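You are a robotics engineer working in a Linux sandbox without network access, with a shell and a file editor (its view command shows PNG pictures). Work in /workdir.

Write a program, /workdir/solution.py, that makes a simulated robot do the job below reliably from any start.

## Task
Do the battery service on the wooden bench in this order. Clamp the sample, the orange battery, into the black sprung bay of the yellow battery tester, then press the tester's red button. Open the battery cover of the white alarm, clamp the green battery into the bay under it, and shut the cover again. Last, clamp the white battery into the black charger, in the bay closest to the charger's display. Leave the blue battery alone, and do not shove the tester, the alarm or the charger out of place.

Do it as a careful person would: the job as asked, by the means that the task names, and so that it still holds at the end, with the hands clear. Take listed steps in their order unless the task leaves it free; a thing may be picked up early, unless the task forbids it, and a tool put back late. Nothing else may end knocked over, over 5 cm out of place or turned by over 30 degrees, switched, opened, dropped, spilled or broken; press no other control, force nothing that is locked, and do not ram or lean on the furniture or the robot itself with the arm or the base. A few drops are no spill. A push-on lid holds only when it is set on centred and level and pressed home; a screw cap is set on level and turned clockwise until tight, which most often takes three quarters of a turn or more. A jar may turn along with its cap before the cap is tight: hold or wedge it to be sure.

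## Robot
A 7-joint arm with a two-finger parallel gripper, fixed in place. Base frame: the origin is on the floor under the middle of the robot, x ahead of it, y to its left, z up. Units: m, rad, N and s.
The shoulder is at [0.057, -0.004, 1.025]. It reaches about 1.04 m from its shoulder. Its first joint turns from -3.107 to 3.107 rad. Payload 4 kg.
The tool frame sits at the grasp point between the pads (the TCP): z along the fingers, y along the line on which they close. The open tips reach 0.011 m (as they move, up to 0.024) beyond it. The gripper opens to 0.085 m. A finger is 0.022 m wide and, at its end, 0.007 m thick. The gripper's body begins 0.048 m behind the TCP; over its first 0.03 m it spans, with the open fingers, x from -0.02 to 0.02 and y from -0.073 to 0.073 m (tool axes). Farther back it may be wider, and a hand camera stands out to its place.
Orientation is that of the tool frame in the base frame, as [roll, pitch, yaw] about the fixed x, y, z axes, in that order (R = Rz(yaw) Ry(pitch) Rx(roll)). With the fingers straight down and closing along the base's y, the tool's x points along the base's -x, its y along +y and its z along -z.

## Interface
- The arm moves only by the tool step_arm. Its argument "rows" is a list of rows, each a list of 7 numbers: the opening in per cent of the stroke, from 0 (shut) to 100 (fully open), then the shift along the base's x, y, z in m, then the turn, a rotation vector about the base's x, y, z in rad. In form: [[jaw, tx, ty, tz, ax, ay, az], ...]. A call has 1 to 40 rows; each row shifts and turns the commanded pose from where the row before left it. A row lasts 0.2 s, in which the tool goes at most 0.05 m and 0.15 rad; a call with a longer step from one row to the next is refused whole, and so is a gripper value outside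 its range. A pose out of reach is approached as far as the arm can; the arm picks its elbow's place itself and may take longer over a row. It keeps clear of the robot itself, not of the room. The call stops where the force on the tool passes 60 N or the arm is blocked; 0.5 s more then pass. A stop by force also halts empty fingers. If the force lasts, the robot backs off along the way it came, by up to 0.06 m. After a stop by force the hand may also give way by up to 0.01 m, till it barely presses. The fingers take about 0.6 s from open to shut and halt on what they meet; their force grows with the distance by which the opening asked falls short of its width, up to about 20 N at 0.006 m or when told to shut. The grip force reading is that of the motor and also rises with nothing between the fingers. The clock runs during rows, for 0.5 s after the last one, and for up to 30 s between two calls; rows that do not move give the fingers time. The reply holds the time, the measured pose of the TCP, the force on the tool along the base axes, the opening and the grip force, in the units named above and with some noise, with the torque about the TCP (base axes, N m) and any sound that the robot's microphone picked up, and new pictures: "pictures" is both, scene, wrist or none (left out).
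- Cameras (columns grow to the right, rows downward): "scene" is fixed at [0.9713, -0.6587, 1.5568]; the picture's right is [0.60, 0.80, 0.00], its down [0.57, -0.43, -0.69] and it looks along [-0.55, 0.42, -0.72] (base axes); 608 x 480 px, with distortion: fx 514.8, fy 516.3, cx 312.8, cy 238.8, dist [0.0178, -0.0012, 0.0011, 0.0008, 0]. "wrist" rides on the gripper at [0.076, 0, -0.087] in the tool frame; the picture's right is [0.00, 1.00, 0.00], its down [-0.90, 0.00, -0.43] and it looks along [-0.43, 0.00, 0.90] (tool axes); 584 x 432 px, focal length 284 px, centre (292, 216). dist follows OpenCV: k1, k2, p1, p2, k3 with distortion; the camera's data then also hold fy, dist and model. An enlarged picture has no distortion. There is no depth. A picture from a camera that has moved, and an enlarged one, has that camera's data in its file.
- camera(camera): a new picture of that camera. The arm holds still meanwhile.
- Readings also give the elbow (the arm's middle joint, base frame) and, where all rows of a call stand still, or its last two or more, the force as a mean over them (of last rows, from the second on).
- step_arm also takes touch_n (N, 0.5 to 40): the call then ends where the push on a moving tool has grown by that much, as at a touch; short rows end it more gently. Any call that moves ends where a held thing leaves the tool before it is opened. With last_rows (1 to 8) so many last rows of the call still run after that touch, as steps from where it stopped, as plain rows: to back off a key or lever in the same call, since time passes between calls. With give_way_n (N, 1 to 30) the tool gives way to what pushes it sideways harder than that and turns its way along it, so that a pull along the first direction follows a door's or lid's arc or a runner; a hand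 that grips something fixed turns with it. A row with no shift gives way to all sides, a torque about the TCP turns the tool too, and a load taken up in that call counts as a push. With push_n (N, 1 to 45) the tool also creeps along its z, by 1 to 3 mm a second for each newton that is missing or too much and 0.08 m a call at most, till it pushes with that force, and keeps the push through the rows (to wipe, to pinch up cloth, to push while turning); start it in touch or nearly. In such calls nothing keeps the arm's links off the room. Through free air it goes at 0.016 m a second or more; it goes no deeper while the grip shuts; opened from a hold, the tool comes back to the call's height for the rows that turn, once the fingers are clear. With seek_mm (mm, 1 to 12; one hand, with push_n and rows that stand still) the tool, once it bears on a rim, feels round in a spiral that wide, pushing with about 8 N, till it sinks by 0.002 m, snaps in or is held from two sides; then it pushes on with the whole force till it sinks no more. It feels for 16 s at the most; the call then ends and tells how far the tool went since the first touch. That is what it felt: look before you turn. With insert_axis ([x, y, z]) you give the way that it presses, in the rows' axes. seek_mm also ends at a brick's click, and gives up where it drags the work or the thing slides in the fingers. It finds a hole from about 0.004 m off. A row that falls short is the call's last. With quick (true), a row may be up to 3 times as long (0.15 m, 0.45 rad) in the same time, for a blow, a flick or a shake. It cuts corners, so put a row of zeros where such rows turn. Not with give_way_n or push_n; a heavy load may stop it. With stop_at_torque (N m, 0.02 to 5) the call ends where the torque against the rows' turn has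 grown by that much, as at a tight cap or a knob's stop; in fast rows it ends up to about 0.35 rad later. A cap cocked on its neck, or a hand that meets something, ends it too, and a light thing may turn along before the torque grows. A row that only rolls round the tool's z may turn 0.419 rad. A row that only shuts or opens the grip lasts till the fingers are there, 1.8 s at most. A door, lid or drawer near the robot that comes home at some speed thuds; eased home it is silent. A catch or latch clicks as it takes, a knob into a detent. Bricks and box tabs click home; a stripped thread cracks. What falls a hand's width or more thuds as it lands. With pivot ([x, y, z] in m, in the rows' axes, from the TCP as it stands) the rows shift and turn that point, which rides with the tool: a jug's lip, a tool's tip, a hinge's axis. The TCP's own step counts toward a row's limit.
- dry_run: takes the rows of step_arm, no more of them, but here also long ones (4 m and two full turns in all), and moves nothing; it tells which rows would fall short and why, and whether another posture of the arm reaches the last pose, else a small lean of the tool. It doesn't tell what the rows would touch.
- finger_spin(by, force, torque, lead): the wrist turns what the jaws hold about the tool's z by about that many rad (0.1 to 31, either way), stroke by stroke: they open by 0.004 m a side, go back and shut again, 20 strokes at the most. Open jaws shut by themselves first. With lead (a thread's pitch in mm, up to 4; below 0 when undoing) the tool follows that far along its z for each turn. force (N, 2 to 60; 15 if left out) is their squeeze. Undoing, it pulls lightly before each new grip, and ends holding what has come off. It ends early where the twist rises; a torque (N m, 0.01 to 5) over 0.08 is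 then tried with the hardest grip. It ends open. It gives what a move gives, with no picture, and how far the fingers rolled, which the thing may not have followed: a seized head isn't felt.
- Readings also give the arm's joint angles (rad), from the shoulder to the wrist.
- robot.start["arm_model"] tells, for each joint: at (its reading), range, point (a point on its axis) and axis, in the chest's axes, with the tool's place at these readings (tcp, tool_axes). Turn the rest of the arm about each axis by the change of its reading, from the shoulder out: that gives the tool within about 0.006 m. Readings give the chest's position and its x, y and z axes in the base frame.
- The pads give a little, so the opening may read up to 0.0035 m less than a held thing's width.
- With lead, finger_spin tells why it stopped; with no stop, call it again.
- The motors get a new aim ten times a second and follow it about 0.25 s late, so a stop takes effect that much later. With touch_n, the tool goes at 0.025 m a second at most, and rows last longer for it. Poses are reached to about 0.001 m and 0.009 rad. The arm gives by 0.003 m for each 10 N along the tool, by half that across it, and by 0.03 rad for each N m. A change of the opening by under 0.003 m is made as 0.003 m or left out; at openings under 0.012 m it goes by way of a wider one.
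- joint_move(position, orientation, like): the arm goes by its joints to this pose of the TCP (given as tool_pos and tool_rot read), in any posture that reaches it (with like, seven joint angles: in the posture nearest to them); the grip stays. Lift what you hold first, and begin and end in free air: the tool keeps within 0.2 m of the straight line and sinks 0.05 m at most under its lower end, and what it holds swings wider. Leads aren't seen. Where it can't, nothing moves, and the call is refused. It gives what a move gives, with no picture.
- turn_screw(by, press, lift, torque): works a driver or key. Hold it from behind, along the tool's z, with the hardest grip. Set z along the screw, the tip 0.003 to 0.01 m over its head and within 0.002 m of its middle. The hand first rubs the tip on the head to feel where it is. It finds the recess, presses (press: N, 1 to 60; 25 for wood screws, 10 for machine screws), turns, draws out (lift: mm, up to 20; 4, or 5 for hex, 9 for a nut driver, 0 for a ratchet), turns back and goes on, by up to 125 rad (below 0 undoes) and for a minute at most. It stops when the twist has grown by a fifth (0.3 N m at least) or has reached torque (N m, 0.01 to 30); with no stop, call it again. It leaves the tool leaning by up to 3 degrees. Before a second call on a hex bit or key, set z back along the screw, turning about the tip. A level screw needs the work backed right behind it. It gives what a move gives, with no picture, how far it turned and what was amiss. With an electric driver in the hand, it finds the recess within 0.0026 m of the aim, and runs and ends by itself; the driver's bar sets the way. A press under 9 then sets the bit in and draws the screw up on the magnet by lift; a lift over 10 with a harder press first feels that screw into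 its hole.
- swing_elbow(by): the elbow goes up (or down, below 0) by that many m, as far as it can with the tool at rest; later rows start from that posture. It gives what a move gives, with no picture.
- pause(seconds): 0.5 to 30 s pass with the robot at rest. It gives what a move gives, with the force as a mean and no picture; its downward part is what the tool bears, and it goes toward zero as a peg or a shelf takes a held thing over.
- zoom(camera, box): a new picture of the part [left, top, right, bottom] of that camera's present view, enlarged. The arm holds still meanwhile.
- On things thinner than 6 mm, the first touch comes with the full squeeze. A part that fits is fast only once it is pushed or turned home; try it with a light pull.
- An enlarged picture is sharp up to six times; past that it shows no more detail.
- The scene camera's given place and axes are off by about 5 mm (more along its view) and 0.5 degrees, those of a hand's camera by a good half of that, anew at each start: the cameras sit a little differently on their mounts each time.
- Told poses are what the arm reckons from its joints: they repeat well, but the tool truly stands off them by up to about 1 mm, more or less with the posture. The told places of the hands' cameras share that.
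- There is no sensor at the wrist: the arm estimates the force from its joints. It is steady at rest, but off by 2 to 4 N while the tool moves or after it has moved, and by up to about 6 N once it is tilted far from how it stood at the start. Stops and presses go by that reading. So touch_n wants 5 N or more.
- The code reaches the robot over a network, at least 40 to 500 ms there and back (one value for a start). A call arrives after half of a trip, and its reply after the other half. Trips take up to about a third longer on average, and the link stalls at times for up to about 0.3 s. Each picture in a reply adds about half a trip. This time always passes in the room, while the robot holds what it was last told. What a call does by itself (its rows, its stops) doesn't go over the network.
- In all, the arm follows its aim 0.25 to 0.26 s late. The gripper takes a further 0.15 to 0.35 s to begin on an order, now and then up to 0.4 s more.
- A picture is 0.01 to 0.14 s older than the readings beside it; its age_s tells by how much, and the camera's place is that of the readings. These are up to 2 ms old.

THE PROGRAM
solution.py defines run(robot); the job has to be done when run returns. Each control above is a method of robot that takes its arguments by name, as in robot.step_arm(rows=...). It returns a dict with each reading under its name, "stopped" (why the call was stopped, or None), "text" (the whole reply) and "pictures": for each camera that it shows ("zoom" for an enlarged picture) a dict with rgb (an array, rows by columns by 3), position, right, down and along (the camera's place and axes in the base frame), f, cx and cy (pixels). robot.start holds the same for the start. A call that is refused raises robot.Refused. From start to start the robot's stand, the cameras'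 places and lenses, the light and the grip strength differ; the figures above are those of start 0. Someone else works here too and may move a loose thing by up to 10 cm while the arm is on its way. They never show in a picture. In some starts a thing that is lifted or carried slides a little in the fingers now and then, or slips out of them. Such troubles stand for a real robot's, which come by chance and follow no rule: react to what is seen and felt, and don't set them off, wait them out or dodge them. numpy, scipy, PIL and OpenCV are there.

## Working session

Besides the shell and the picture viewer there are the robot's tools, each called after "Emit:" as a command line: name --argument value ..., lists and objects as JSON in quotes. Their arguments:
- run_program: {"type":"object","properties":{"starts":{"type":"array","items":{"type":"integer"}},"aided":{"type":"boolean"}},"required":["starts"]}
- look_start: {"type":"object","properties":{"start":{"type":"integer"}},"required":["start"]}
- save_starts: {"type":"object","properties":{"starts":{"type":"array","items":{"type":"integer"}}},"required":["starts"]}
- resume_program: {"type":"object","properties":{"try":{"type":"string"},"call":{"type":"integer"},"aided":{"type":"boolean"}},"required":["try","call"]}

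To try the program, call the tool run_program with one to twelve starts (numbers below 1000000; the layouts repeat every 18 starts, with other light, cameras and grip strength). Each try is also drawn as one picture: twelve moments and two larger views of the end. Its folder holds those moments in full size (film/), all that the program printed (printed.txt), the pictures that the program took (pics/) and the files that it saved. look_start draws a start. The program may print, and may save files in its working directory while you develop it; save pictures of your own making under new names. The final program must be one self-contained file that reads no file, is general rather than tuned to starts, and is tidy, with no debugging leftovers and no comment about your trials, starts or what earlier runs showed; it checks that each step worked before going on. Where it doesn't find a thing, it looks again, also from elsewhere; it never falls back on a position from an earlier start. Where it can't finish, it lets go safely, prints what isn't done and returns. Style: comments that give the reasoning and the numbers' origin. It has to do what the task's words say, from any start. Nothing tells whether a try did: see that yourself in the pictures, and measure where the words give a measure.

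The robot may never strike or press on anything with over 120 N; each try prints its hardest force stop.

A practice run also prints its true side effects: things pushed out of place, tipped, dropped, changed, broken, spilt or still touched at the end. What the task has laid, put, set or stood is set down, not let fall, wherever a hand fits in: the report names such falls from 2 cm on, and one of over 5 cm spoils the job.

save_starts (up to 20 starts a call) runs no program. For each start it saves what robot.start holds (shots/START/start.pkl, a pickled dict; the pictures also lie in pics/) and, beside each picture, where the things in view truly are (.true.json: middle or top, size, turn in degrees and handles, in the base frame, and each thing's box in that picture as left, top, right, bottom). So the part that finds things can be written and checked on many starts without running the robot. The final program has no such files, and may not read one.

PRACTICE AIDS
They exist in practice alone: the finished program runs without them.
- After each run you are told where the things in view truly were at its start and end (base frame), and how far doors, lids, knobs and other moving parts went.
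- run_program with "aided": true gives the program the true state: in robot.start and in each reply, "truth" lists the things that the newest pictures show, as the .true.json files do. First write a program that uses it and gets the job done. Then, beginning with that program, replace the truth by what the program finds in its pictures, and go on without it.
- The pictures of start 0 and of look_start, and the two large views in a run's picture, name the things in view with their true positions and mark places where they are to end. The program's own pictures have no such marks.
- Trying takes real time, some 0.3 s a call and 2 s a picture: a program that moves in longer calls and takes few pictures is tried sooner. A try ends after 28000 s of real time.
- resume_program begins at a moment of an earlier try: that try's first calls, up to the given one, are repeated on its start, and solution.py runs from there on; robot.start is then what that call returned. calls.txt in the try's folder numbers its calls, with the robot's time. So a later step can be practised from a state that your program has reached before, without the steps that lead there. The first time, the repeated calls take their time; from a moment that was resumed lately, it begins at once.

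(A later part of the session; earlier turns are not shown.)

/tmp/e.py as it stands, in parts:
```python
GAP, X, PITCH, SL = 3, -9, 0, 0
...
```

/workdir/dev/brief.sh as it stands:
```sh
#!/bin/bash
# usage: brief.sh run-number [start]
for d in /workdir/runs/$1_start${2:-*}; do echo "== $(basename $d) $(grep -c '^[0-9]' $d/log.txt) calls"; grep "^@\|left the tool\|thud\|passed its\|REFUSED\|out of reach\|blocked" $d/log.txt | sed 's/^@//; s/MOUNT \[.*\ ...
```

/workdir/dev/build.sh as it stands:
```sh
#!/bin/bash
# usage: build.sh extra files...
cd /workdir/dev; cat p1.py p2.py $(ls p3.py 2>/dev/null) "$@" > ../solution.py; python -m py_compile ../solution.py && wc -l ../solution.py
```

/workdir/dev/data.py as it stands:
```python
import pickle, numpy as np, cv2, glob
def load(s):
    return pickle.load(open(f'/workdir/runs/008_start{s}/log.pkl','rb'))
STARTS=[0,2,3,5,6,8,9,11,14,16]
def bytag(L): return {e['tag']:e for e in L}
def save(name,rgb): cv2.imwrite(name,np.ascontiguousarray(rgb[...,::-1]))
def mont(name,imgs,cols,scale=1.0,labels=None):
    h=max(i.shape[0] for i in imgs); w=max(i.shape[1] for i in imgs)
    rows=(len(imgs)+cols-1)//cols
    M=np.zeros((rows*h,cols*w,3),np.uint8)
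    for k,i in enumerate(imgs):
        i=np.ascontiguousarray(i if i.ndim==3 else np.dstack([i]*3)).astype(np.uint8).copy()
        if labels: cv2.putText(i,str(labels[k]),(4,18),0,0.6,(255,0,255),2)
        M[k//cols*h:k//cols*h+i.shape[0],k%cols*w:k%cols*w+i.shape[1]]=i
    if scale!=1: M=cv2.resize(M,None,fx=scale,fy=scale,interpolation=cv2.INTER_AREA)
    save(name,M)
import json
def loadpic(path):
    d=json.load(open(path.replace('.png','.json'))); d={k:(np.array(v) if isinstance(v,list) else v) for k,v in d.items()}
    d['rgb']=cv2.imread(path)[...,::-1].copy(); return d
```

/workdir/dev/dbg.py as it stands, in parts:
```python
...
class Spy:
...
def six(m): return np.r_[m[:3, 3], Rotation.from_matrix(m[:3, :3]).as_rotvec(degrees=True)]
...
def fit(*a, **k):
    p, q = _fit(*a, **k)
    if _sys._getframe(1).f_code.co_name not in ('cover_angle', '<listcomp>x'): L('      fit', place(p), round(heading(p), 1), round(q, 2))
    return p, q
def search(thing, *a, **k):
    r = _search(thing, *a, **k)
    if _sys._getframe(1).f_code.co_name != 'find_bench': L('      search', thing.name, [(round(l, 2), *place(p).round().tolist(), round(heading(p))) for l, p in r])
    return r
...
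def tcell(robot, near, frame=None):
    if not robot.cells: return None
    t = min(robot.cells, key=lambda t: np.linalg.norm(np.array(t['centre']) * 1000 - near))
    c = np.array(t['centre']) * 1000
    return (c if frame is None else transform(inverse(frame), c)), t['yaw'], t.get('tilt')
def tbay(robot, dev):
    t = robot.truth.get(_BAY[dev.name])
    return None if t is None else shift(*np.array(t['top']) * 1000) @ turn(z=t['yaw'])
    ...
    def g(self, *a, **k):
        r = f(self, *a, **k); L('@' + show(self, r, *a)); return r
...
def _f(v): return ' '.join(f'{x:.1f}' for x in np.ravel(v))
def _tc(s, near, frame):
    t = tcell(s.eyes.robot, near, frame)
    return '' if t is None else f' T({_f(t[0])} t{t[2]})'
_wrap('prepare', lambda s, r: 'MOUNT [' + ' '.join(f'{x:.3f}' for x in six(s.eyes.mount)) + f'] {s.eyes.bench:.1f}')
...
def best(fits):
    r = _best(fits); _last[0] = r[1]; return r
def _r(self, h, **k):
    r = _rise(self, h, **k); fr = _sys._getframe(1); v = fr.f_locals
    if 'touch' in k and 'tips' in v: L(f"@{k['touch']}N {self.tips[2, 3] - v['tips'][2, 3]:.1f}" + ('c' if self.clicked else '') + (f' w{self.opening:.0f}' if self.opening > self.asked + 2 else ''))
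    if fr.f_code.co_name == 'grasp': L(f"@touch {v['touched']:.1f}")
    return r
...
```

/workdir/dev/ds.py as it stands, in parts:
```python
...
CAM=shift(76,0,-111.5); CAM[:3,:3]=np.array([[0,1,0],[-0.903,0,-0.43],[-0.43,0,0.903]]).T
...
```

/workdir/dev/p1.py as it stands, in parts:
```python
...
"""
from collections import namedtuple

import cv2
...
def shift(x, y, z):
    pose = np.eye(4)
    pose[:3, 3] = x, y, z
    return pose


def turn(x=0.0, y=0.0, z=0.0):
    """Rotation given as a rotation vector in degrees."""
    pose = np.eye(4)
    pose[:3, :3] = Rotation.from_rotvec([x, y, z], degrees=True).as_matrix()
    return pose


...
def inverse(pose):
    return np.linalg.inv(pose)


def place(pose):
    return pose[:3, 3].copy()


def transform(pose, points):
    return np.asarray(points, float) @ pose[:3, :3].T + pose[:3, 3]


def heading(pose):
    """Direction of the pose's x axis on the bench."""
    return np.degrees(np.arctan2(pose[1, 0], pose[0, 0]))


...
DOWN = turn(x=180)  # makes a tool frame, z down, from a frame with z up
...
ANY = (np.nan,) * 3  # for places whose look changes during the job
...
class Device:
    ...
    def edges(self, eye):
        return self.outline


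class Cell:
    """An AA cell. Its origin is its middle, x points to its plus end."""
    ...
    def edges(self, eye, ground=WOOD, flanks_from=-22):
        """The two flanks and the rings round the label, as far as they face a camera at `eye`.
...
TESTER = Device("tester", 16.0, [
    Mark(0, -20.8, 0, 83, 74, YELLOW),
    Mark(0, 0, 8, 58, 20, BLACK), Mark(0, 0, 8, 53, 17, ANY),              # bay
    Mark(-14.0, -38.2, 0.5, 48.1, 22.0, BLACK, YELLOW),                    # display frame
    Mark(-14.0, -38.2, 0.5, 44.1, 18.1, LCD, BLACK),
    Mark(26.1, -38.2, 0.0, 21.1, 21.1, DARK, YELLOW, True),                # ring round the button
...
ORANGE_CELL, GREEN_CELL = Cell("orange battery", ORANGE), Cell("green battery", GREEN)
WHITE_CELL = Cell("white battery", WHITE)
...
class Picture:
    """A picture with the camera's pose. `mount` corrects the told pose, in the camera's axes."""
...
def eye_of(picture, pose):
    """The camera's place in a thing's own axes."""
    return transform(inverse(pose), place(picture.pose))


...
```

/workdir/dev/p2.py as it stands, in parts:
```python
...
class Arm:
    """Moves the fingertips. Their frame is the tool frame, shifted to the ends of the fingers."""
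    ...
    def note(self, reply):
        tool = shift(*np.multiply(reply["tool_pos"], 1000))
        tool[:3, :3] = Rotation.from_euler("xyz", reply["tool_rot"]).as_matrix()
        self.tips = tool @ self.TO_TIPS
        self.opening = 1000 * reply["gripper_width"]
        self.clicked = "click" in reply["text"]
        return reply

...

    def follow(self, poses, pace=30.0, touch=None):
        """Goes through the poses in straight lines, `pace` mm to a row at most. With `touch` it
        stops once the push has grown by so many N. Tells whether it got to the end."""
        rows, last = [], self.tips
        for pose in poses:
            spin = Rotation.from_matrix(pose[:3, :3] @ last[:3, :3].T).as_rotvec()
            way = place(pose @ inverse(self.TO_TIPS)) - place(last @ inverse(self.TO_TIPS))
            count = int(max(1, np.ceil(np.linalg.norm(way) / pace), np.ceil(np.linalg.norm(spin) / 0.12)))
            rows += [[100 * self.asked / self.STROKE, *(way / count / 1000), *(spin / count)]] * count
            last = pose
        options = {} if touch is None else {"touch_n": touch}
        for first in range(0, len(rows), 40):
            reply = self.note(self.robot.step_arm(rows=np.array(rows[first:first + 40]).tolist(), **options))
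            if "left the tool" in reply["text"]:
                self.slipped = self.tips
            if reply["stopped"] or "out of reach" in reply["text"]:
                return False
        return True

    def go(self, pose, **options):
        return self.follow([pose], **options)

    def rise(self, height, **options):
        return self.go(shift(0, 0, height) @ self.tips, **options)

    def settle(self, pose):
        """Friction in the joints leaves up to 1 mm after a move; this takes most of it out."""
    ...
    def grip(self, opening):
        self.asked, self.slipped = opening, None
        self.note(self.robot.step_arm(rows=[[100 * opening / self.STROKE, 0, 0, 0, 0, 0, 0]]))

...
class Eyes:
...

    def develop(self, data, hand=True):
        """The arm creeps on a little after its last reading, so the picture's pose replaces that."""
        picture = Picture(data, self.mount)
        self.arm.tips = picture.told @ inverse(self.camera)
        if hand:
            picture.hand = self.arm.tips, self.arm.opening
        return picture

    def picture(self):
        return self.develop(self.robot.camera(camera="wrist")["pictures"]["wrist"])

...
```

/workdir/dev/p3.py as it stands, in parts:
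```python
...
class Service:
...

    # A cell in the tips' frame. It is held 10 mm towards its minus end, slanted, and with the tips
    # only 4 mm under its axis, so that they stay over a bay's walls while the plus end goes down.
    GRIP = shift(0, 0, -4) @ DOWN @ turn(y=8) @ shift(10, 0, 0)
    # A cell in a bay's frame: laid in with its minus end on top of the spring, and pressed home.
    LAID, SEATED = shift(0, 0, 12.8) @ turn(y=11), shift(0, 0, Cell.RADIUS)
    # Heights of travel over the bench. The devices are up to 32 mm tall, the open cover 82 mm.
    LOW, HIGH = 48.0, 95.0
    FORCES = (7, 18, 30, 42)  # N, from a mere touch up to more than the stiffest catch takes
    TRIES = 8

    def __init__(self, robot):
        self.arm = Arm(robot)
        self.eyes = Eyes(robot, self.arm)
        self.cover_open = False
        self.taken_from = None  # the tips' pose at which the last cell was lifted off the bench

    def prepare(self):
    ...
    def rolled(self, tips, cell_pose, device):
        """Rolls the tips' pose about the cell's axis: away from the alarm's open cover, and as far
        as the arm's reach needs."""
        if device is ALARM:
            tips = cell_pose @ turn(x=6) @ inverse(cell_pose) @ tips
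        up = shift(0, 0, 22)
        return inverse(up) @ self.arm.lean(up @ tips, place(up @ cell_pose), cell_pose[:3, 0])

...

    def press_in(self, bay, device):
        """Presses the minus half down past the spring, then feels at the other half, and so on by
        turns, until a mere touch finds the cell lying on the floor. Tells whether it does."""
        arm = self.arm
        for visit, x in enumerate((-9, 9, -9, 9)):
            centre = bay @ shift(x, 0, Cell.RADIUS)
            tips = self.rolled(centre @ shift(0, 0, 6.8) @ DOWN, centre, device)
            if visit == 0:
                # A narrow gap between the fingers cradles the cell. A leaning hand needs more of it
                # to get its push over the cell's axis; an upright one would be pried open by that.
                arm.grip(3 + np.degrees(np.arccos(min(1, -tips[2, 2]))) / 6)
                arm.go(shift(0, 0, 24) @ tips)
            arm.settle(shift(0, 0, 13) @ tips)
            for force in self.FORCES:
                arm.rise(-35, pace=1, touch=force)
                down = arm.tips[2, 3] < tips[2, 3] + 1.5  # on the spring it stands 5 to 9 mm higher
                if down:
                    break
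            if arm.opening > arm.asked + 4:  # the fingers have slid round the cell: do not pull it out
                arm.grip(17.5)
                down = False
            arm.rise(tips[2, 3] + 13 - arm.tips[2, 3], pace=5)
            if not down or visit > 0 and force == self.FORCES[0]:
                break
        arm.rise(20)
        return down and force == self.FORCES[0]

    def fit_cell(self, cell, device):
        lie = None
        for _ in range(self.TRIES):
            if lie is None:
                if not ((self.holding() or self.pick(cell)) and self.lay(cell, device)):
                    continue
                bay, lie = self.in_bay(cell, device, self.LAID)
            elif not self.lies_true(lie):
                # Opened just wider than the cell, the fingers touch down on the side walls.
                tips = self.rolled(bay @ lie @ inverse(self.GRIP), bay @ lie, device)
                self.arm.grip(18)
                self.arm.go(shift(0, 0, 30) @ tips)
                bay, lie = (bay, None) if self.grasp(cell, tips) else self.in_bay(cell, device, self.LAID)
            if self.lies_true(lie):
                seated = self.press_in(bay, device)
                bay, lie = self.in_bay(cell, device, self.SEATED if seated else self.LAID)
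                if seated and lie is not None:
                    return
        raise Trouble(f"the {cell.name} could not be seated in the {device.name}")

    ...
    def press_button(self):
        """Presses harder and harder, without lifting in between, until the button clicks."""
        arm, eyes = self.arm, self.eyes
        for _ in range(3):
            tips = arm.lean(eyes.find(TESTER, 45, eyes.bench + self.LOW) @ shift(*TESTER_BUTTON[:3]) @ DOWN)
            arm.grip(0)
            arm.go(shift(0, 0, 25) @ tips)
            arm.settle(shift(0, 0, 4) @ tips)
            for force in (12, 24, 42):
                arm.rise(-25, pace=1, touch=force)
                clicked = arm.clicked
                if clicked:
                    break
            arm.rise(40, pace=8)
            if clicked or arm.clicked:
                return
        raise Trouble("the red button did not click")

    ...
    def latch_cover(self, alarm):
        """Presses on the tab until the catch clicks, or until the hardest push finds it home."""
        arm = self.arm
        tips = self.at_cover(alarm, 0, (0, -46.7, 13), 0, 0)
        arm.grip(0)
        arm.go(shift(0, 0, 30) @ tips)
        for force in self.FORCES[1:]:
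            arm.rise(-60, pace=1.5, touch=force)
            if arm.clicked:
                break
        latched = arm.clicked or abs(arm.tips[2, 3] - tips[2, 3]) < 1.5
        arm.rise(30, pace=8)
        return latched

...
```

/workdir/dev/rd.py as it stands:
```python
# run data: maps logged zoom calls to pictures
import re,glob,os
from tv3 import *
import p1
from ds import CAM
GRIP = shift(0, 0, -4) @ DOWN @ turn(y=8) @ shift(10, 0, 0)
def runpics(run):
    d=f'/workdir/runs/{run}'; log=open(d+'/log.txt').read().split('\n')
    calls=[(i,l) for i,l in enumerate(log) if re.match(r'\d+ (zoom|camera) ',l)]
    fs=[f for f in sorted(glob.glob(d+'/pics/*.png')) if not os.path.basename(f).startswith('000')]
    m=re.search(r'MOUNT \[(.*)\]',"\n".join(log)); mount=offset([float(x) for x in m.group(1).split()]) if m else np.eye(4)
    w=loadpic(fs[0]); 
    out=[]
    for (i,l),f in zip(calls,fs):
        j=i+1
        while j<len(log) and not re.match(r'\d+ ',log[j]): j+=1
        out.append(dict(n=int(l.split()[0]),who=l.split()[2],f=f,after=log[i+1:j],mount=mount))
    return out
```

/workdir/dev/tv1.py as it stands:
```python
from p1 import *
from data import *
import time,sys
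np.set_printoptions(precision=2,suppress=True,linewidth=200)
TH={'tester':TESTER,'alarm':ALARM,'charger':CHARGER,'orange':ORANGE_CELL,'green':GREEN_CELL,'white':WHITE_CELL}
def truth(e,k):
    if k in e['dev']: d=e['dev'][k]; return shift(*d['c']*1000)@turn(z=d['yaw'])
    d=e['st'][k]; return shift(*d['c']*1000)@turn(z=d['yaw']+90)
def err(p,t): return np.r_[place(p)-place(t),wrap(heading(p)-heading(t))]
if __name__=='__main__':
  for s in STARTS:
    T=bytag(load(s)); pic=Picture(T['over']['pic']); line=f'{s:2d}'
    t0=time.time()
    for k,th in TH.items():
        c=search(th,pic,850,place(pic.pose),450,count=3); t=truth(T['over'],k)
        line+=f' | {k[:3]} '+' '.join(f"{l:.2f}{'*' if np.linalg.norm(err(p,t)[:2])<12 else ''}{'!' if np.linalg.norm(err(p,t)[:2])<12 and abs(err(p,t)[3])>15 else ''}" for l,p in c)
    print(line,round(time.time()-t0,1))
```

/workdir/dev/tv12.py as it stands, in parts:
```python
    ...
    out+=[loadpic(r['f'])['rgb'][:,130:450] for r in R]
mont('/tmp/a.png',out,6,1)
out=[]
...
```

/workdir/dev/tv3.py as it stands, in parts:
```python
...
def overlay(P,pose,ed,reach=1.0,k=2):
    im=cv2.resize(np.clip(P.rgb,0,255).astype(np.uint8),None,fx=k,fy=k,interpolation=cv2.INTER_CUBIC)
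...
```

```bash
cd /workdir/dev && cat > ex2.py <<'EOF'

def run(robot):
    robot = Spy(robot)
    if 'arm_model' not in robot.start: robot.start = dict(robot.start, arm_model={'point': [[0,0,0],[0.057,-0.004,0]]})
    r = robot.camera(camera='wrist')
    arm = Arm(robot); bay = tbay(robot, TESTER); GAP=3; X=-9
    print(robot.start['text'][-300:])
    for k in range(30):
        d = transform(turn(z=heading(bay)), (0, 0, -1.0)) / 1000
        r = arm.note(robot.step_arm(rows=[[GAP/.85, *d, 0,0,0]] + [[GAP/.85,0,0,0,0,0,0]]*2, pictures='wrist' if k % 4 == 0 else 'none'))
        p = place(inverse(bay) @ arm.tips) - (X, 0, 14); F = transform(turn(z=-heading(bay)), r['force'])
        print(k, _f(p), 'F', _f(F), 'M', _f(np.multiply(r['torque'],10)), r['stopped'] and r['stopped'][:30], tcell(robot, place(bay), tbay(robot, TESTER)) if k % 4 == 0 else '')
        if F[2] > 48 or p[2] < 0.3: break
EOF
./build.sh dbg.py ex2.py
```

```text
1142 ../solution.py
```

Emit:
resume_program --try "015_start12" --call 71 --aided true

```text
start 12: the program ran to its end; ended at 176 s after 24 calls; force stops 0; side effects: cell orange is still touched; picture: runs/018_start12/film.png
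truly, at the start (base frame, m): rechargeable battery middle [0.449, -0.273, 0.857], turned 135.0 degrees; battery tester bay top [0.482, -0.072, 0.866], turned 45.0 degrees; battery tester test button middle [0.527, -0.081, 0.868], slid to -0.0 (shut 0.0, open 0.002); alarm battery cover middle [0.388, -0.522, 0.882], turned to -0.0 degrees (shut 0.0, open 105.0); rechargeable battery middle [0.294, -0.329, 0.857], turned -45.0 degrees; alarm battery bay top [0.386, -0.521, 0.862], turned -135.0 degrees; rechargeable battery middle [0.371, -0.195, 0.857], turned 135.0 degrees; charger front bay top [0.679, -0.446, 0.87], turned -135.0 degrees; battery tester middle [0.497, -0.087, 0.863], turned 45.0 degrees; rechargeable battery middle [0.279, -0.244, 0.857], turned 135.0 degrees; blusher brush middle [0.643, -0.134, 0.863], turned 50.0 degrees
truly, at the end (base frame, m): rechargeable battery middle [0.488, -0.068, 0.876], turned -46.0 degrees; battery tester bay top [0.487, -0.068, 0.866], turned 43.0 degrees; battery tester test button middle [0.532, -0.078, 0.867], slid to -0.0 (shut 0.0, open 0.002); alarm battery cover middle [0.388, -0.522, 0.882], turned to -0.0 degrees (shut 0.0, open 105.0); rechargeable battery middle [0.294, -0.329, 0.857], turned -45.0 degrees; alarm battery bay top [0.386, -0.521, 0.862], turned -135.0 degrees; rechargeable battery middle [0.371, -0.195, 0.857], turned 135.0 degrees; charger front bay top [0.679, -0.446, 0.87], turned -135.0 degrees; battery tester middle [0.502, -0.083, 0.863], turned 43.0 degrees; blusher brush middle [0.643, -0.134, 0.863], turned 50.0 degrees; foundation brush middle [0.686, -0.177, 0.86], turned 50.0 degrees; rechargeable battery middle [0.279, -0.244, 0.857], turned 135.0 degrees; brush washer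 power button middle [0.757, -0.284, 0.89], slid to -0.0 (shut 0.0, open 0.002); nail buffer middle [0.813, 0.021, 0.861], turned 37.0 degrees; comb middle [0.856, -0.05, 0.852], turned 48.0 degrees; brush washer middle [0.797, -0.324, 0.898], turned -135.0 degrees
truly, parts that move: battery tester test button slides from 0 (shut) to 2 (open) mm: -0 at the start, -0 to -0 on the way, -0 at the end; alarm battery cover turns from 0 (shut) to 105 (open) degrees: -0 at the start, -0 to -0 on the way, -0 at the end; brush washer power button slides from 0 (shut) to 2 (open) mm: -0 at the start, -0 to -0 on the way, -0 at the end
rn about the tool's z of: [5.061, -3.316]
chest position: [0.0001, 0.0, 1.0248]
chest axes: [[1.0, 0.0, 0.0001], [0.0, 1.0, 0.0], [-0.0001, 0.0, 1.0]]
stopped in row 14: the force on the tool changed by as much as was asked; the commanded pose now lies on the row's line, as far along as the tool got
0 1.1 0.3 4.7 F -1.5 -0.4 5.6 M 1.1 -0.8 -1.2 None (array([ 0.,  0., 10.]), -45.0, 97)
1 1.2 0.3 4.7 F -1.9 -0.1 7.8 M 0.9 -0.3 -1.1 None 
2 1.1 0.3 4.6 F -2.2 1.0 10.0 M -0.4 -1.1 -1.2 None 
3 1.2 0.2 4.6 F -2.1 0.9 10.0 M -0.6 -1.0 -1.2 None 
4 1.4 0.0 4.3 F -2.4 1.2 11.8 M -0.7 -0.9 -1.0 None (array([ 0.7, -0.7, 10. ]), -45.0, 97)
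5 1.5 0.1 4.3 F -1.8 0.4 14.1 M -0.9 -1.3 -0.8 None 
6 1.5 -0.0 4.3 F -2.1 0.6 16.2 M -1.4 -1.2 -1.0 None 
7 1.6 -0.0 4.2 F -2.5 0.9 18.3 M -1.5 -0.7 -1.1 None 
8 1.7 -0.1 4.2 F -2.8 1.2 20.4 M -1.5 -0.4 -0.7 None (array([ 0.7, -0.7, 10. ]), -45.0, 97)
9 1.8 -0.1 4.2 F -3.1 1.4 22.5 M -1.7 -0.2 -1.1 None 
10 1.9 -0.2 4.1 F -3.5 1.6 24.6 M -2.0 -0.1 -1.2 None 
11 1.8 0.0 4.1 F -3.7 1.8 26.7 M -2.5 0.1 -1.2 None 
12 2.1 -0.2 4.1 F -4.1 1.8 28.8 M -2.2 0.3 -1.1 None (array([ 0.7, -0.7, 10. ]), -45.0, 97)
13 2.1 -0.3 4.0 F -3.3 0.9 30.5 M -2.3 0.6 -1.2 None 
14 2.3 -0.3 4.0 F -3.7 1.2 32.6 M -2.7 0.7 -1.2 None 
15 2.6 -0.7 4.0 F -3.8 1.5 34.7 M -2.9 0.7 -1.4 None 
16 2.6 -0.7 3.9 F -4.2 1.8 36.8 M -3.2 1.0 -1.5 None (array([ 0. , -1.4, 10. ]), -45.0, 97)
17 2.8 -0.8 3.9 F -4.6 2.0 38.8 M -3.4 1.1 -1.2 None 
18 3.0 -0.9 3.9 F -4.9 2.2 41.0 M -3.5 1.5 -1.5 None 
19 3.2 -1.3 3.8 F -4.2 3.2 42.8 M -3.4 1.8 -1.3 None 
20 3.4 -1.3 3.8 F -3.5 2.3 44.6 M -3.4 1.6 -1.4 None (array([ 0.7, -0.7, 10. ]), -46.0, 97)
21 3.5 -1.4 3.7 F -3.6 2.5 46.5 M -3.8 1.8 -1.4 None 
22 3.6 -1.5 3.7 F -4.0 2.8 48.8 M -3.8 2.2 -1.4 None
```

```bash
cd /workdir/dev && cat > ex2.py <<'EOF'

def run(robot):
    robot = Spy(robot)
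    if 'arm_model' not in robot.start: robot.start = dict(robot.start, arm_model={'point': [[0,0,0],[0.057,-0.004,0]]})
    r = robot.camera(camera='wrist')
    arm = Arm(robot); bay = tbay(robot, TESTER); GAP=3; X=-9
    for k, d in enumerate(MOVES):
        d = transform(turn(z=heading(bay)), d) / 1000
        r = arm.note(robot.step_arm(rows=[[GAP/.85, *d, 0,0,0]] + [[GAP/.85,0,0,0,0,0,0]]*2))
        p = place(inverse(bay) @ arm.tips) - (X, 0, 14); F = transform(turn(z=-heading(bay)), r['force'])
        print(k, _f(d*1000), '->', _f(p), 'F', _f(F), r['stopped'] and r['stopped'][:30])
        if F[2] > 48 or p[2] < 1.3: break
EOF
(echo "MOVES=[(0,0,-3),(0,0,-2),(0,1.5,0),(0,-3,0),(0,3,0),(0,-3,0),(0,1.5,0),(-3,0,0),(6,0,0),(-6,0,0),(3,0,0),(0,0,8)]+[(0,0,-1.5)]*8"; cat ex2.py) > /tmp/e.py; ./build.sh dbg.py /tmp/e.py
```

```text
1142 ../solution.py
```

Emit:
resume_program --try "015_start12" --call 71 --aided true

```text
start 12: the program ran to its end; ended at 162 s after 12 calls; force stops 0; side effects: cell orange is still touched; picture: runs/019_start12/film.png
truly, at the start (base frame, m): rechargeable battery middle [0.449, -0.273, 0.857], turned 135.0 degrees; battery tester bay top [0.482, -0.072, 0.866], turned 45.0 degrees; battery tester test button middle [0.527, -0.081, 0.868], slid to -0.0 (shut 0.0, open 0.002); alarm battery cover middle [0.388, -0.522, 0.882], turned to -0.0 degrees (shut 0.0, open 105.0); rechargeable battery middle [0.294, -0.329, 0.857], turned -45.0 degrees; alarm battery bay top [0.386, -0.521, 0.862], turned -135.0 degrees; rechargeable battery middle [0.371, -0.195, 0.857], turned 135.0 degrees; charger front bay top [0.679, -0.446, 0.87], turned -135.0 degrees; battery tester middle [0.497, -0.087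, 0.863], turned 45.0 degrees; rechargeable battery middle [0.279, -0.244, 0.857], turned 135.0 degrees; blusher brush middle [0.643, -0.134, 0.863], turned 50.0 degrees
truly, at the end (base frame, m): rechargeable battery middle [0.484, -0.069, 0.874], turned -45.0 degrees; battery tester bay top [0.484, -0.069, 0.866], turned 43.0 degrees; battery tester test button middle [0.529, -0.078, 0.868], slid to -0.0 (shut 0.0, open 0.002); alarm battery cover middle [0.388, -0.522, 0.882], turned to -0.0 degrees (shut 0.0, open 105.0); rechargeable battery middle [0.294, -0.329, 0.857], turned -45.0 degrees; alarm battery bay top [0.386, -0.521, 0.862], turned -135.0 degrees; rechargeable battery middle [0.371, -0.195, 0.857], turned 135.0 degrees; charger front bay top [0.679, -0.446, 0.87], turned -135.0 degrees; battery tester middle [0.498, -0.084, 0.863], turned 43.0 degrees; blusher brush middle [0.643, -0.134, 0.863], turned 50.0 degrees; foundation brush middle [0.686, -0.177, 0.86], turned 50.0 degrees; rechargeable battery middle [0.279, -0.244, 0.857], turned 135.0 degrees; brush washer power button middle [0.757, -0.284, 0.89], slid to -0.0 (shut 0.0, open 0.002); nail buffer middle [0.813, 0.021, 0.861], turned 37.0 degrees; comb middle [0.856, -0.05, 0.852], turned 48.0 degrees; brush washer middle [0.797, -0.324, 0.898], turned -135.0 degrees
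truly, parts that move: battery tester test button slides from 0 (shut) to 2 (open) mm: -0 at the start, -0 to -0 on the way, -0 at the end; alarm battery cover turns from 0 (shut) to 105 (open) degrees: -0 at the start, -0 to -0 on the way, -0 at the end; brush washer power button slides from 0 (shut) to 2 (open) mm: -0 at the start, -0 to -0 on the way, -0 at the end
0 0.0 0.0 -3.0 -> 1.1 0.3 4.7 F -2.3 -0.5 9.6 None
1 0.0 0.0 -2.0 -> 1.1 0.3 4.3 F -1.9 0.5 12.3 None
2 -1.0 1.1 0.0 -> 1.2 0.2 4.3 F -1.9 -1.8 12.0 None
3 2.1 -2.2 0.0 -> 1.0 -1.0 2.6 F -1.3 0.3 8.3 None
4 -2.1 2.2 0.0 -> 1.3 0.5 2.0 F -0.5 -1.7 6.8 None
5 2.1 -2.2 0.0 -> 1.7 -0.3 1.8 F -1.5 1.3 6.6 None
6 -1.0 1.1 0.0 -> 1.8 -0.4 1.8 F -0.6 -1.1 6.2 None
7 -2.2 -2.1 0.0 -> -0.2 0.3 1.7 F 1.6 -1.2 6.3 None
8 4.3 4.2 0.0 -> 3.8 0.8 1.7 F -3.6 -2.0 5.8 None
9 -4.3 -4.2 0.0 -> 0.3 0.3 1.3 F 1.3 -0.7 6.3 None
10 2.2 2.1 0.0 -> 0.5 0.3 1.2 F -1.5 -1.0 6.4 None
```

```bash
cd /workdir/dev && cat > tv21.py <<'EOF'
from rd import *
out=[]
for run in ('015_start4','015_start12','015_start17','015_start19'):
    A=runpics(run); k=0
    for i,r in enumerate(A):
        if not r['who'].startswith('zoom<in_hand'): continue
        cell=[ORANGE_CELL,GREEN_CELL,WHITE_CELL][k]; k+=1
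        P=Picture(loadpic(r['f']),r['mount']); g=P.told@inverse(CAM)@GRIP
        F=[fit(P,g@shift(x,0,0),cell.edges(eye_of(P,g@shift(x,0,0)),ANY,6),(3,0,0,0,0,0),(2,1,.7)) for x in range(-9,10,3)]
        p,q=best(F); F2=[fit(P,g@shift(x,0,0),cell.edges(eye_of(P,g@shift(x,0,0)),ANY,6),(3,1,0,0,0,0),(2,1,.7)) for x in range(-9,10,3)]
        p2,q2=best(F2)
        print(run[9:],cell.name[:3],[(round(six(inverse(g)@a)[0],1).item(),round(b,2)) for a,b in F[1:-1]],'| y free',six(inverse(g)@p2)[:2].round(1),round(q2,2),[x for x in r['after'] if '@hand' in x])
        if q<0.7: out.append(overlay(P,p,cell.edges(eye_of(P,p),ANY,6))[150:700,380:800])
save('/tmp/a.png',np.hstack(out[:4]))
EOF
python tv21.py
```

```text
4 ora [(-3.9, 0.45), (-3.9, 0.45), (1.1, 0.88), (1.1, 0.88), (4.7, 0.39)] | y free [1.1 0.2] 0.88 ['@hand 0.9 q0.65 T(-0.7 -1.0 1.0 t98)']
4 gre [(-6.6, 0.41), (-2.8, 0.96), (0.3, 0.49), (1.9, 0.41), (6.0, 0.37)] | y free [-2.8  0.1] 0.96 ['@hand -3.2 q0.63 T(-0.7 -0.7 1.1 t96)']
4 whi [(-6.0, 0.79), (-4.1, 0.58), (1.5, 0.89), (1.5, 0.92), (5.3, 0.61)] | y free [1.5 0. ] 0.92 ['@hand 1.0 q0.63 T(2.1 -0.8 0.7 t99)']
12 ora [(-3.5, 0.45), (-3.5, 0.43), (1.6, 0.88), (1.6, 0.88), (5.0, 0.37)] | y free [1.5 0.1] 0.88 ['@hand 1.4 q0.69 T(0.1 -0.9 -0.9 t98)']
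17 ora [(-5.0, 0.35), (-3.6, 0.27), (0.2, 0.71), (1.2, 0.47), (4.9, 0.31)] | y free [0.1 0.1] 0.8 ['@hand 0.8 q0.63 T(-0.2 -1.7 -0.3 t98)']
19 ora [(-3.5, 0.45), (-3.4, 0.45), (1.5, 0.9), (1.5, 0.9), (4.9, 0.41)] | y free [1.5 0.1] 0.94 ['@hand 0.9 q0.80 T(-0.1 1.2 0.1 t97)']
19 gre [(-7.4, 0.37), (-0.7, 0.92), (-0.7, 0.9), (2.1, 0.55), (7.3, 0.39)] | y free [-0.7  0.1] 0.9 ['@hand -1.2 q0.76 T(-1.0 -1.5 0.6 t98)']
19 whi [(-7.5, 0.82), (-3.8, 0.66), (-0.0, 0.92), (1.3, 0.82), (5.1, 0.47)] | y free [-0.   0.1] 0.95 ['@hand -0.4 q0.66 T(0.1 -0.5 -0.2 t99)']Traceback (most recent call last):
  File "/workdir/dev/tv21.py", line 14, in <module>
    save('/tmp/a.png',np.hstack(out[:4]))
                      ~~~~~~~~~^^^^^^^^^
    return _nx.concatenate(arrs, 1, dtype=dtype, casting=casting)
           ~~~~~~~~~~~~~~~^^^^^^^^^^^^^^^^^^^^^^^^^^^^^^^^^^^^^^^
ValueError: need at least one array to concatenate
```

View /tmp/a.png

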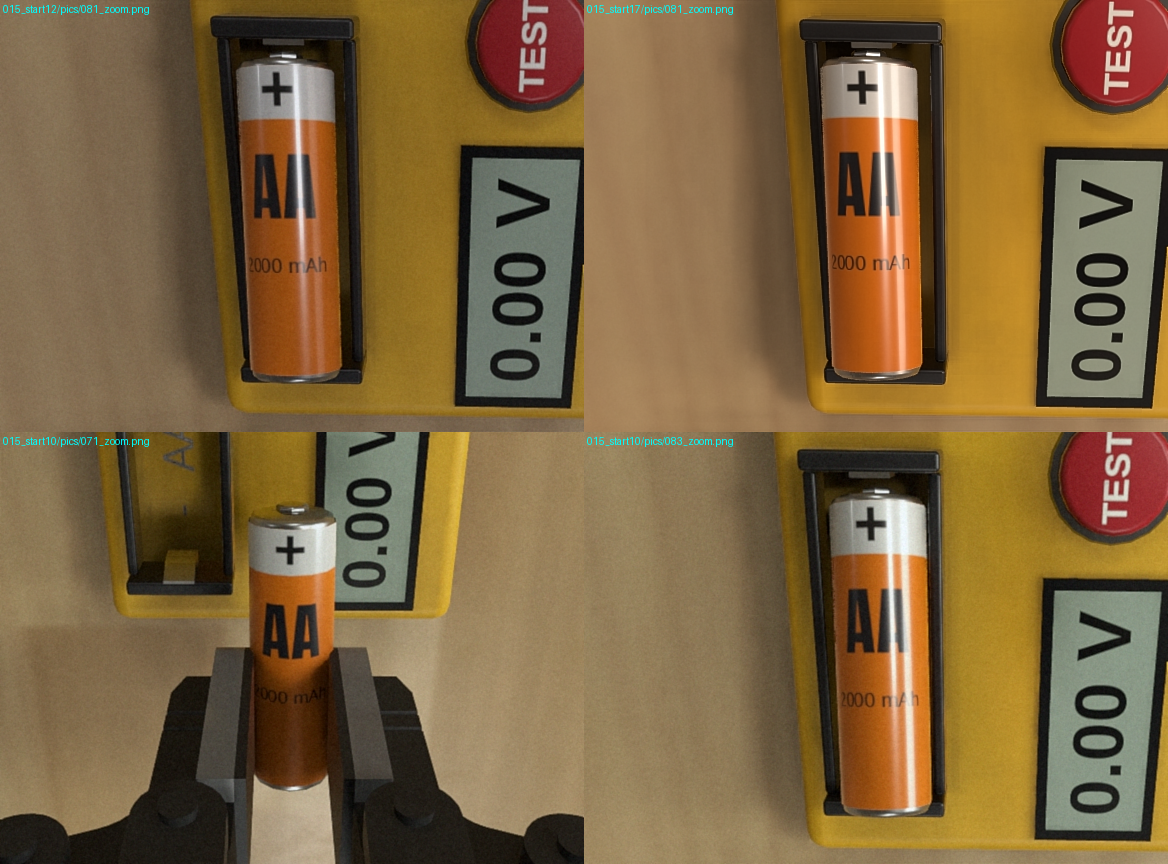

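```bash
cd /workdir/dev && grep -n "CAM" ds.py | head -3; cat > tv22.py <<'EOF'
from rd import *
print(six(CAM).round(2))
for s in (4,12,17,0,1,2):
    d=pickle.load(open(f'/workdir/shots/{s}/start.pkl','rb'))
    tool=shift(*np.multiply(d['tool_pos'],1000)); tool[:3,:3]=Rotation.from_euler('xyz',d['tool_rot']).as_matrix()
    cam=inverse(tool@shift(0,0,24.5))@Picture(d['pictures']['wrist']).told
    print(s,d['tool_pos'],d['tool_rot'],np.array2string(six(inverse(CAM)@cam),precision=2))
EOF
python tv22.py; grep -h "MOUNT" ../runs/015_start4/log.txt; grep -n "loadpic" -A8 tv1.py data.py | grep -A8 "def loadpic" | head -12
```

```text
11:CAM=shift(76,0,-111.5); CAM[:3,:3]=np.array([[0,1,0],[-0.903,0,-0.43],[-0.43,0,0.903]]).T
14:    if hand: P.hand=(P.told@inverse(CAM),opening)
[  76.      0.   -111.5   -19.97  -19.97   88.38]
4 [0.4581, -0.0377, 1.1221] [-3.141, 0.0, -3.141] [ 0.79  0.25  1.34 -0.06  0.08  0.08]
12 [0.3743, -0.0405, 1.1634] [3.142, 0.0, 3.141] [ 0.52 -0.08  0.63 -0.12  0.09  0.01]
17 [0.4341, -0.1064, 1.0652] [-3.141, 0.002, 3.142] [ 1.28 -0.41  2.18  0.01  0.01  0.03]
0 [0.4552, 0.0661, 1.0925] [3.14, 0.002, 3.14] [ 0.02  0.51  1.18  0.01  0.   -0.  ]
1 [0.3761, 0.0192, 1.1239] [3.135, -0.002, 3.137] [ 0.92 -0.62  0.43 -0.11  0.03  0.01]
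2 [0.4222, -0.1823, 1.0868] [-3.142, 0.0, -3.141] [-0.52  0.52  1.24  0.01 -0.02  0.04]
@MOUNT [-3.007 -0.749 -0.844 -0.151 0.002 0.005] 848.9
data.py:18:def loadpic(path):
data.py-19-    d=json.load(open(path.replace('.png','.json'))); d={k:(np.array(v) if isinstance(v,list) else v) for k,v in d.items()}
data.py-20-    d['rgb']=cv2.imread(path)[...,::-1].copy(); return d
```

```bash
cd /workdir/dev && cat > tv22.py <<'EOF'
from rd import *
for run in ('015_start4','015_start12','015_start17'):
    A=runpics(run); log=open(f'/workdir/runs/{run}/log.txt').read().split('\n'); T={}
    for l in log:
        m=re.match(r'(\d+) \S+ t\d+ \[([^\]]*)\]',l)
        if m: T[int(m[1])]=np.array(m[2].split(),float)
    D=[]
    for r in A:
        if r['n']-1 in T:
            t=Picture(loadpic(r['f'])).told@inverse(CAM); D.append(transform(inverse(t),T[r['n']-1]))
    D=np.array(D); print(run,len(D),D.mean(0).round(2),D.std(0).round(2))
    s=int(run.split('t')[-1]); d=pickle.load(open(f'/workdir/shots/{s}/start.pkl','rb'))
    tool=shift(*np.multiply(d['tool_pos'],1000)); tool[:3,:3]=Rotation.from_euler('xyz',d['tool_rot']).as_matrix()
    print('   at start', transform(inverse(Picture(d['pictures']['wrist']).told@inverse(CAM)),place(tool@shift(0,0,24.5))).round(2))
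EOF
python tv22.py
```

```text
015_start4 31 [-0.1   0.52 -1.03] [1.25 0.82 0.23]
   at start [ 0.91 -0.94 -1.  ]
015_start12 13 [-0.25  0.45 -0.7 ] [0.7  0.47 0.16]
   at start [ 0.42 -0.72 -0.43]
015_start17 13 [ 0.66  0.59 -2.38] [0.77 0.77 0.21]
   at start [ 0.53 -1.29 -2.15]
```

```bash
cd /workdir/dev && cat > tv22.py <<'EOF'
from rd import *
for run in ('015_start4','015_start10','015_start15','015_start19','015_start17'):
    A=runpics(run); log=open(f'/workdir/runs/{run}/log.txt').read().split('\n'); T={}
    for l in log:
        m=re.match(r'(\d+) \S+ t\d+ \[([^\]]*)\]',l)
        if m: T[int(m[1])]=np.array(m[2].split(),float)
    M=[];b=[];rows=[]
    for r in A:
        if r['n']-1 in T:
            t=Picture(loadpic(r['f'])).told@inverse(CAM); M.append(np.c_[np.eye(3),t[:3,:3]]); b.append(T[r['n']-1]-place(t)); rows.append((r['n'],round(heading(t)),b[-1].round(1)))
    M=np.vstack(M); b=np.concatenate(b); x=np.linalg.lstsq(M,b,rcond=None)[0]
    print(run,'base',x[:3].round(2),'tool',x[3:].round(2),'res',(M@x-b).reshape(-1,3).std(0).round(2))
    if run=='015_start4':
        for r in rows[:31:2]: print('   ',r)
EOF
python tv22.py
```

```text
015_start4 base [-1.09 -1.19  1.22] tool [-0.34 -0.04  0.21] res [0.17 0.16 0.2 ]
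    (4, 0, array([-1.5, -1.3,  1. ]))
    (9, -95, array([-0.9, -0.6,  1.1]))
    (13, 85, array([-1.4, -1.7,  1. ]))
    (24, -30, array([-1.3, -1.2,  0.8]))
    (35, -135, array([-1. , -0.6,  0.6]))
    (48, 45, array([-1.6, -1.5,  1.4]))
    (77, 43, array([-1.1, -1.3,  1.2]))
    (89, -45, array([-1.4, -1.1,  0.7]))
    (109, -45, array([-1. , -0.8,  1. ]))
    (115, 45, array([-1.3, -1.1,  1. ]))
    (138, -135, array([-0.8, -0.9,  0.9]))
    (156, -45, array([-1.5, -1.3,  1.1]))
    (170, -46, array([-1.5, -1. ,  1.2]))
    (176, -135, array([-1.2, -1. ,  1. ]))
    (199, -135, array([-0.8, -0.9,  1.1]))
    (232, -135, array([-0.6, -1.1,  1.1]))
015_start10 base [-0.9   0.41  0.7 ] tool [-0.27  0.11 -0.11] res [0.15 0.15 0.2 ]
015_start15 base [-0.8  -0.2   0.91] tool [-0.37  0.    0.1 ] res [0.19 0.2  0.2 ]
015_start19 base [-1.26  0.21  1.01] tool [-0.38  0.15 -0.14] res [0.12 0.18 0.17]
015_start17 base [-0.12 -1.18  0.81] tool [ 0.35  0.   -1.69] res [0.15 0.17 0.12]
```

```bash
cd /workdir/dev && python - <<'EOF'
s=open('p2.py').read()
a=s.index('    def develop('); b=s.index('    def picture(self)')
s=s[:a]+'''    def develop(self, data, hand=True):
        """The told places of camera and tool disagree by a millimetre or two that does not turn with
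        the hand. The arm is steered by the tool's readings, so the camera is placed from those."""
        picture = Picture(data)
        picture.told[:3, 3] += place(self.arm.tips) - place(picture.told @ inverse(self.camera))
        picture.pose = picture.told @ self.mount
        picture.hand = (self.arm.tips, self.arm.opening) if hand else None
        return picture

'''+s[b:]
a=s.index('    def follow('); b=s.index('    def go(self')
s=s[:a]+'''    def follow(self, poses, pace=30.0, touch=None, resumes=10):
        """Goes through the poses in straight lines, `pace` mm to a row at most. With `touch` it
        stops once the push has grown by so many N. Tells whether it got to the end."""
        rows, legs, last = [], [], self.tips
        for leg, pose in enumerate(poses):
            spin = Rotation.from_matrix(pose[:3, :3] @ last[:3, :3].T).as_rotvec()
            way = place(pose @ inverse(self.TO_TIPS)) - place(last @ inverse(self.TO_TIPS))
            count = int(max(1, np.ceil(np.linalg.norm(way) / pace), np.ceil(np.linalg.norm(spin) / 0.12)))
            rows += [[100 * self.asked / self.STROKE, *(way / count / 1000), *(spin / count)]] * count
            legs += [leg] * count
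            last = pose
        options = {} if touch is None else {"touch_n": touch}
        for first in range(0, len(rows), 40):
            reply = self.note(self.robot.step_arm(rows=np.array(rows[first:first + 40]).tolist(), **options))
            lost = re.search(r"(?:row (\\d+): )?the held thing left", reply["text"])
            if lost and self.asked > 0 and resumes:  # nothing was carried: both fingers only leaned on it
                row = min(first + int(lost[1] or 40), len(rows)) - 1
                return self.follow(poses[legs[row]:], pace, touch, resumes - 1)
            if lost:
                self.slipped = self.tips
            if reply["stopped"] or "out of reach" in reply["text"]:
                return False
        return True

'''+s[b:]
open('p2.py','w').write(s)
s=open('p1.py').read()
s=s.replace("from collections import namedtuple\n","import re\nfrom collections import namedtuple\n")
open('p1.py','w').write(s)

s=open('p3.py').read()
a=s.index('    def press_in('); b=s.index('    def fit_cell(')
s=s[:a]+'''    def stands_proud(self, tips):
        """Feels whether the cell stands higher than it does for tips at this pose when it is seated.
        On the spring it stands 4 to 9 mm higher."""
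        arm = self.arm
        arm.settle(shift(0, 0, 13) @ tips)
        arm.rise(-25, pace=1, touch=7)
        height = arm.tips[2, 3] - tips[2, 3]
        if height < -3.5:  # the fingers have slid round the cell; they must not draw it out
            gap = arm.asked
            arm.grip(18)
            arm.rise(13 - height, pace=5)
            arm.grip(gap)
        else:
            arm.rise(13 - height, pace=5)
        return height > 1.8

    def press_in(self, bay, device):
        """Presses the cell down past the spring until a light touch finds both its halves on the floor."""
        arm = self.arm
        halves = [self.rolled(centre @ shift(0, 0, 6.8) @ DOWN, centre, device)
                  for centre in (bay @ shift(x, 0, Cell.RADIUS) for x in (-9, 9))]
        # A narrow gap between the fingers cradles the cell. A leaning hand needs more of it to get
        # its push over the cell's axis; in an upright one the cell would pry a wide gap open.
        arm.grip(3 + np.degrees(np.arccos(min(1, -halves[0][2, 2]))) / 6)
        arm.go(shift(0, 0, 24) @ halves[0])
        for depth in (5, 10, 15, None):  # the arm gives, so each mm aimed too deep pushes with 2 to 3 N
            tips = next(filter(self.stands_proud, halves), None)
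            if tips is None or depth is None:
                break
            # The cell's rim can lock on the knee of the spring, where no straight push moves it.
            # Rocking from side to side on the way down slides it off.
            path = [shift(*(2 * (-1) ** i * bay[:3, 1])) @ shift(0, 0, z) @ tips
                    for i, z in enumerate(np.arange(5, -depth - 1, -2.5))]
            if not arm.follow([shift(0, 0, 7) @ tips, *path, shift(0, 0, -depth) @ tips, shift(0, 0, 13) @ tips],
                              pace=1.5, touch=40):
                arm.rise(12, pace=5)
        arm.rise(20)
        return tips is None

'''+s[b:]
s=s.replace("    FORCES = (7, 18, 30, 42)  # N, from a mere touch up to more than the stiffest catch takes\n","    FORCES = (14, 26, 40)  # N; the last is what the stiffest catch or switch may take\n")
s=s.replace("for force in (12, 24, 42):","for force in self.FORCES:").replace("self.FORCES[1:]","self.FORCES")
open('p3.py','w').write(s)
s=open('dbg.py').read()
s=s.replace("""+ (f' w{self.opening:.0f}' if self.opening > self.asked + 2 else '')""","")
s=s.replace("""t = tcell(s.eyes.robot, near, frame)
    return '' if t is None else f' T({_f(t[0])} t{t[2]})'""","""t = tcell(s.eyes.robot, near, frame)
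    return '' if t is None else f' T({" ".join(f"{x:.0f}" for x in t[0])} t{t[2]})'""")
open('dbg.py','w').write(s)
s=open('brief.sh').read()
s=s.replace("s/; the command.*//;","s/; the command.*//; s/^[0-9]* \\([a-z_]*\\)<.*row \\([0-9]*\\): the held thing left the tool/LEFT:\\1/;")
open('brief.sh','w').write(s)
EOF
./build.sh dbg.py
```

```text
1148 ../solution.py
```

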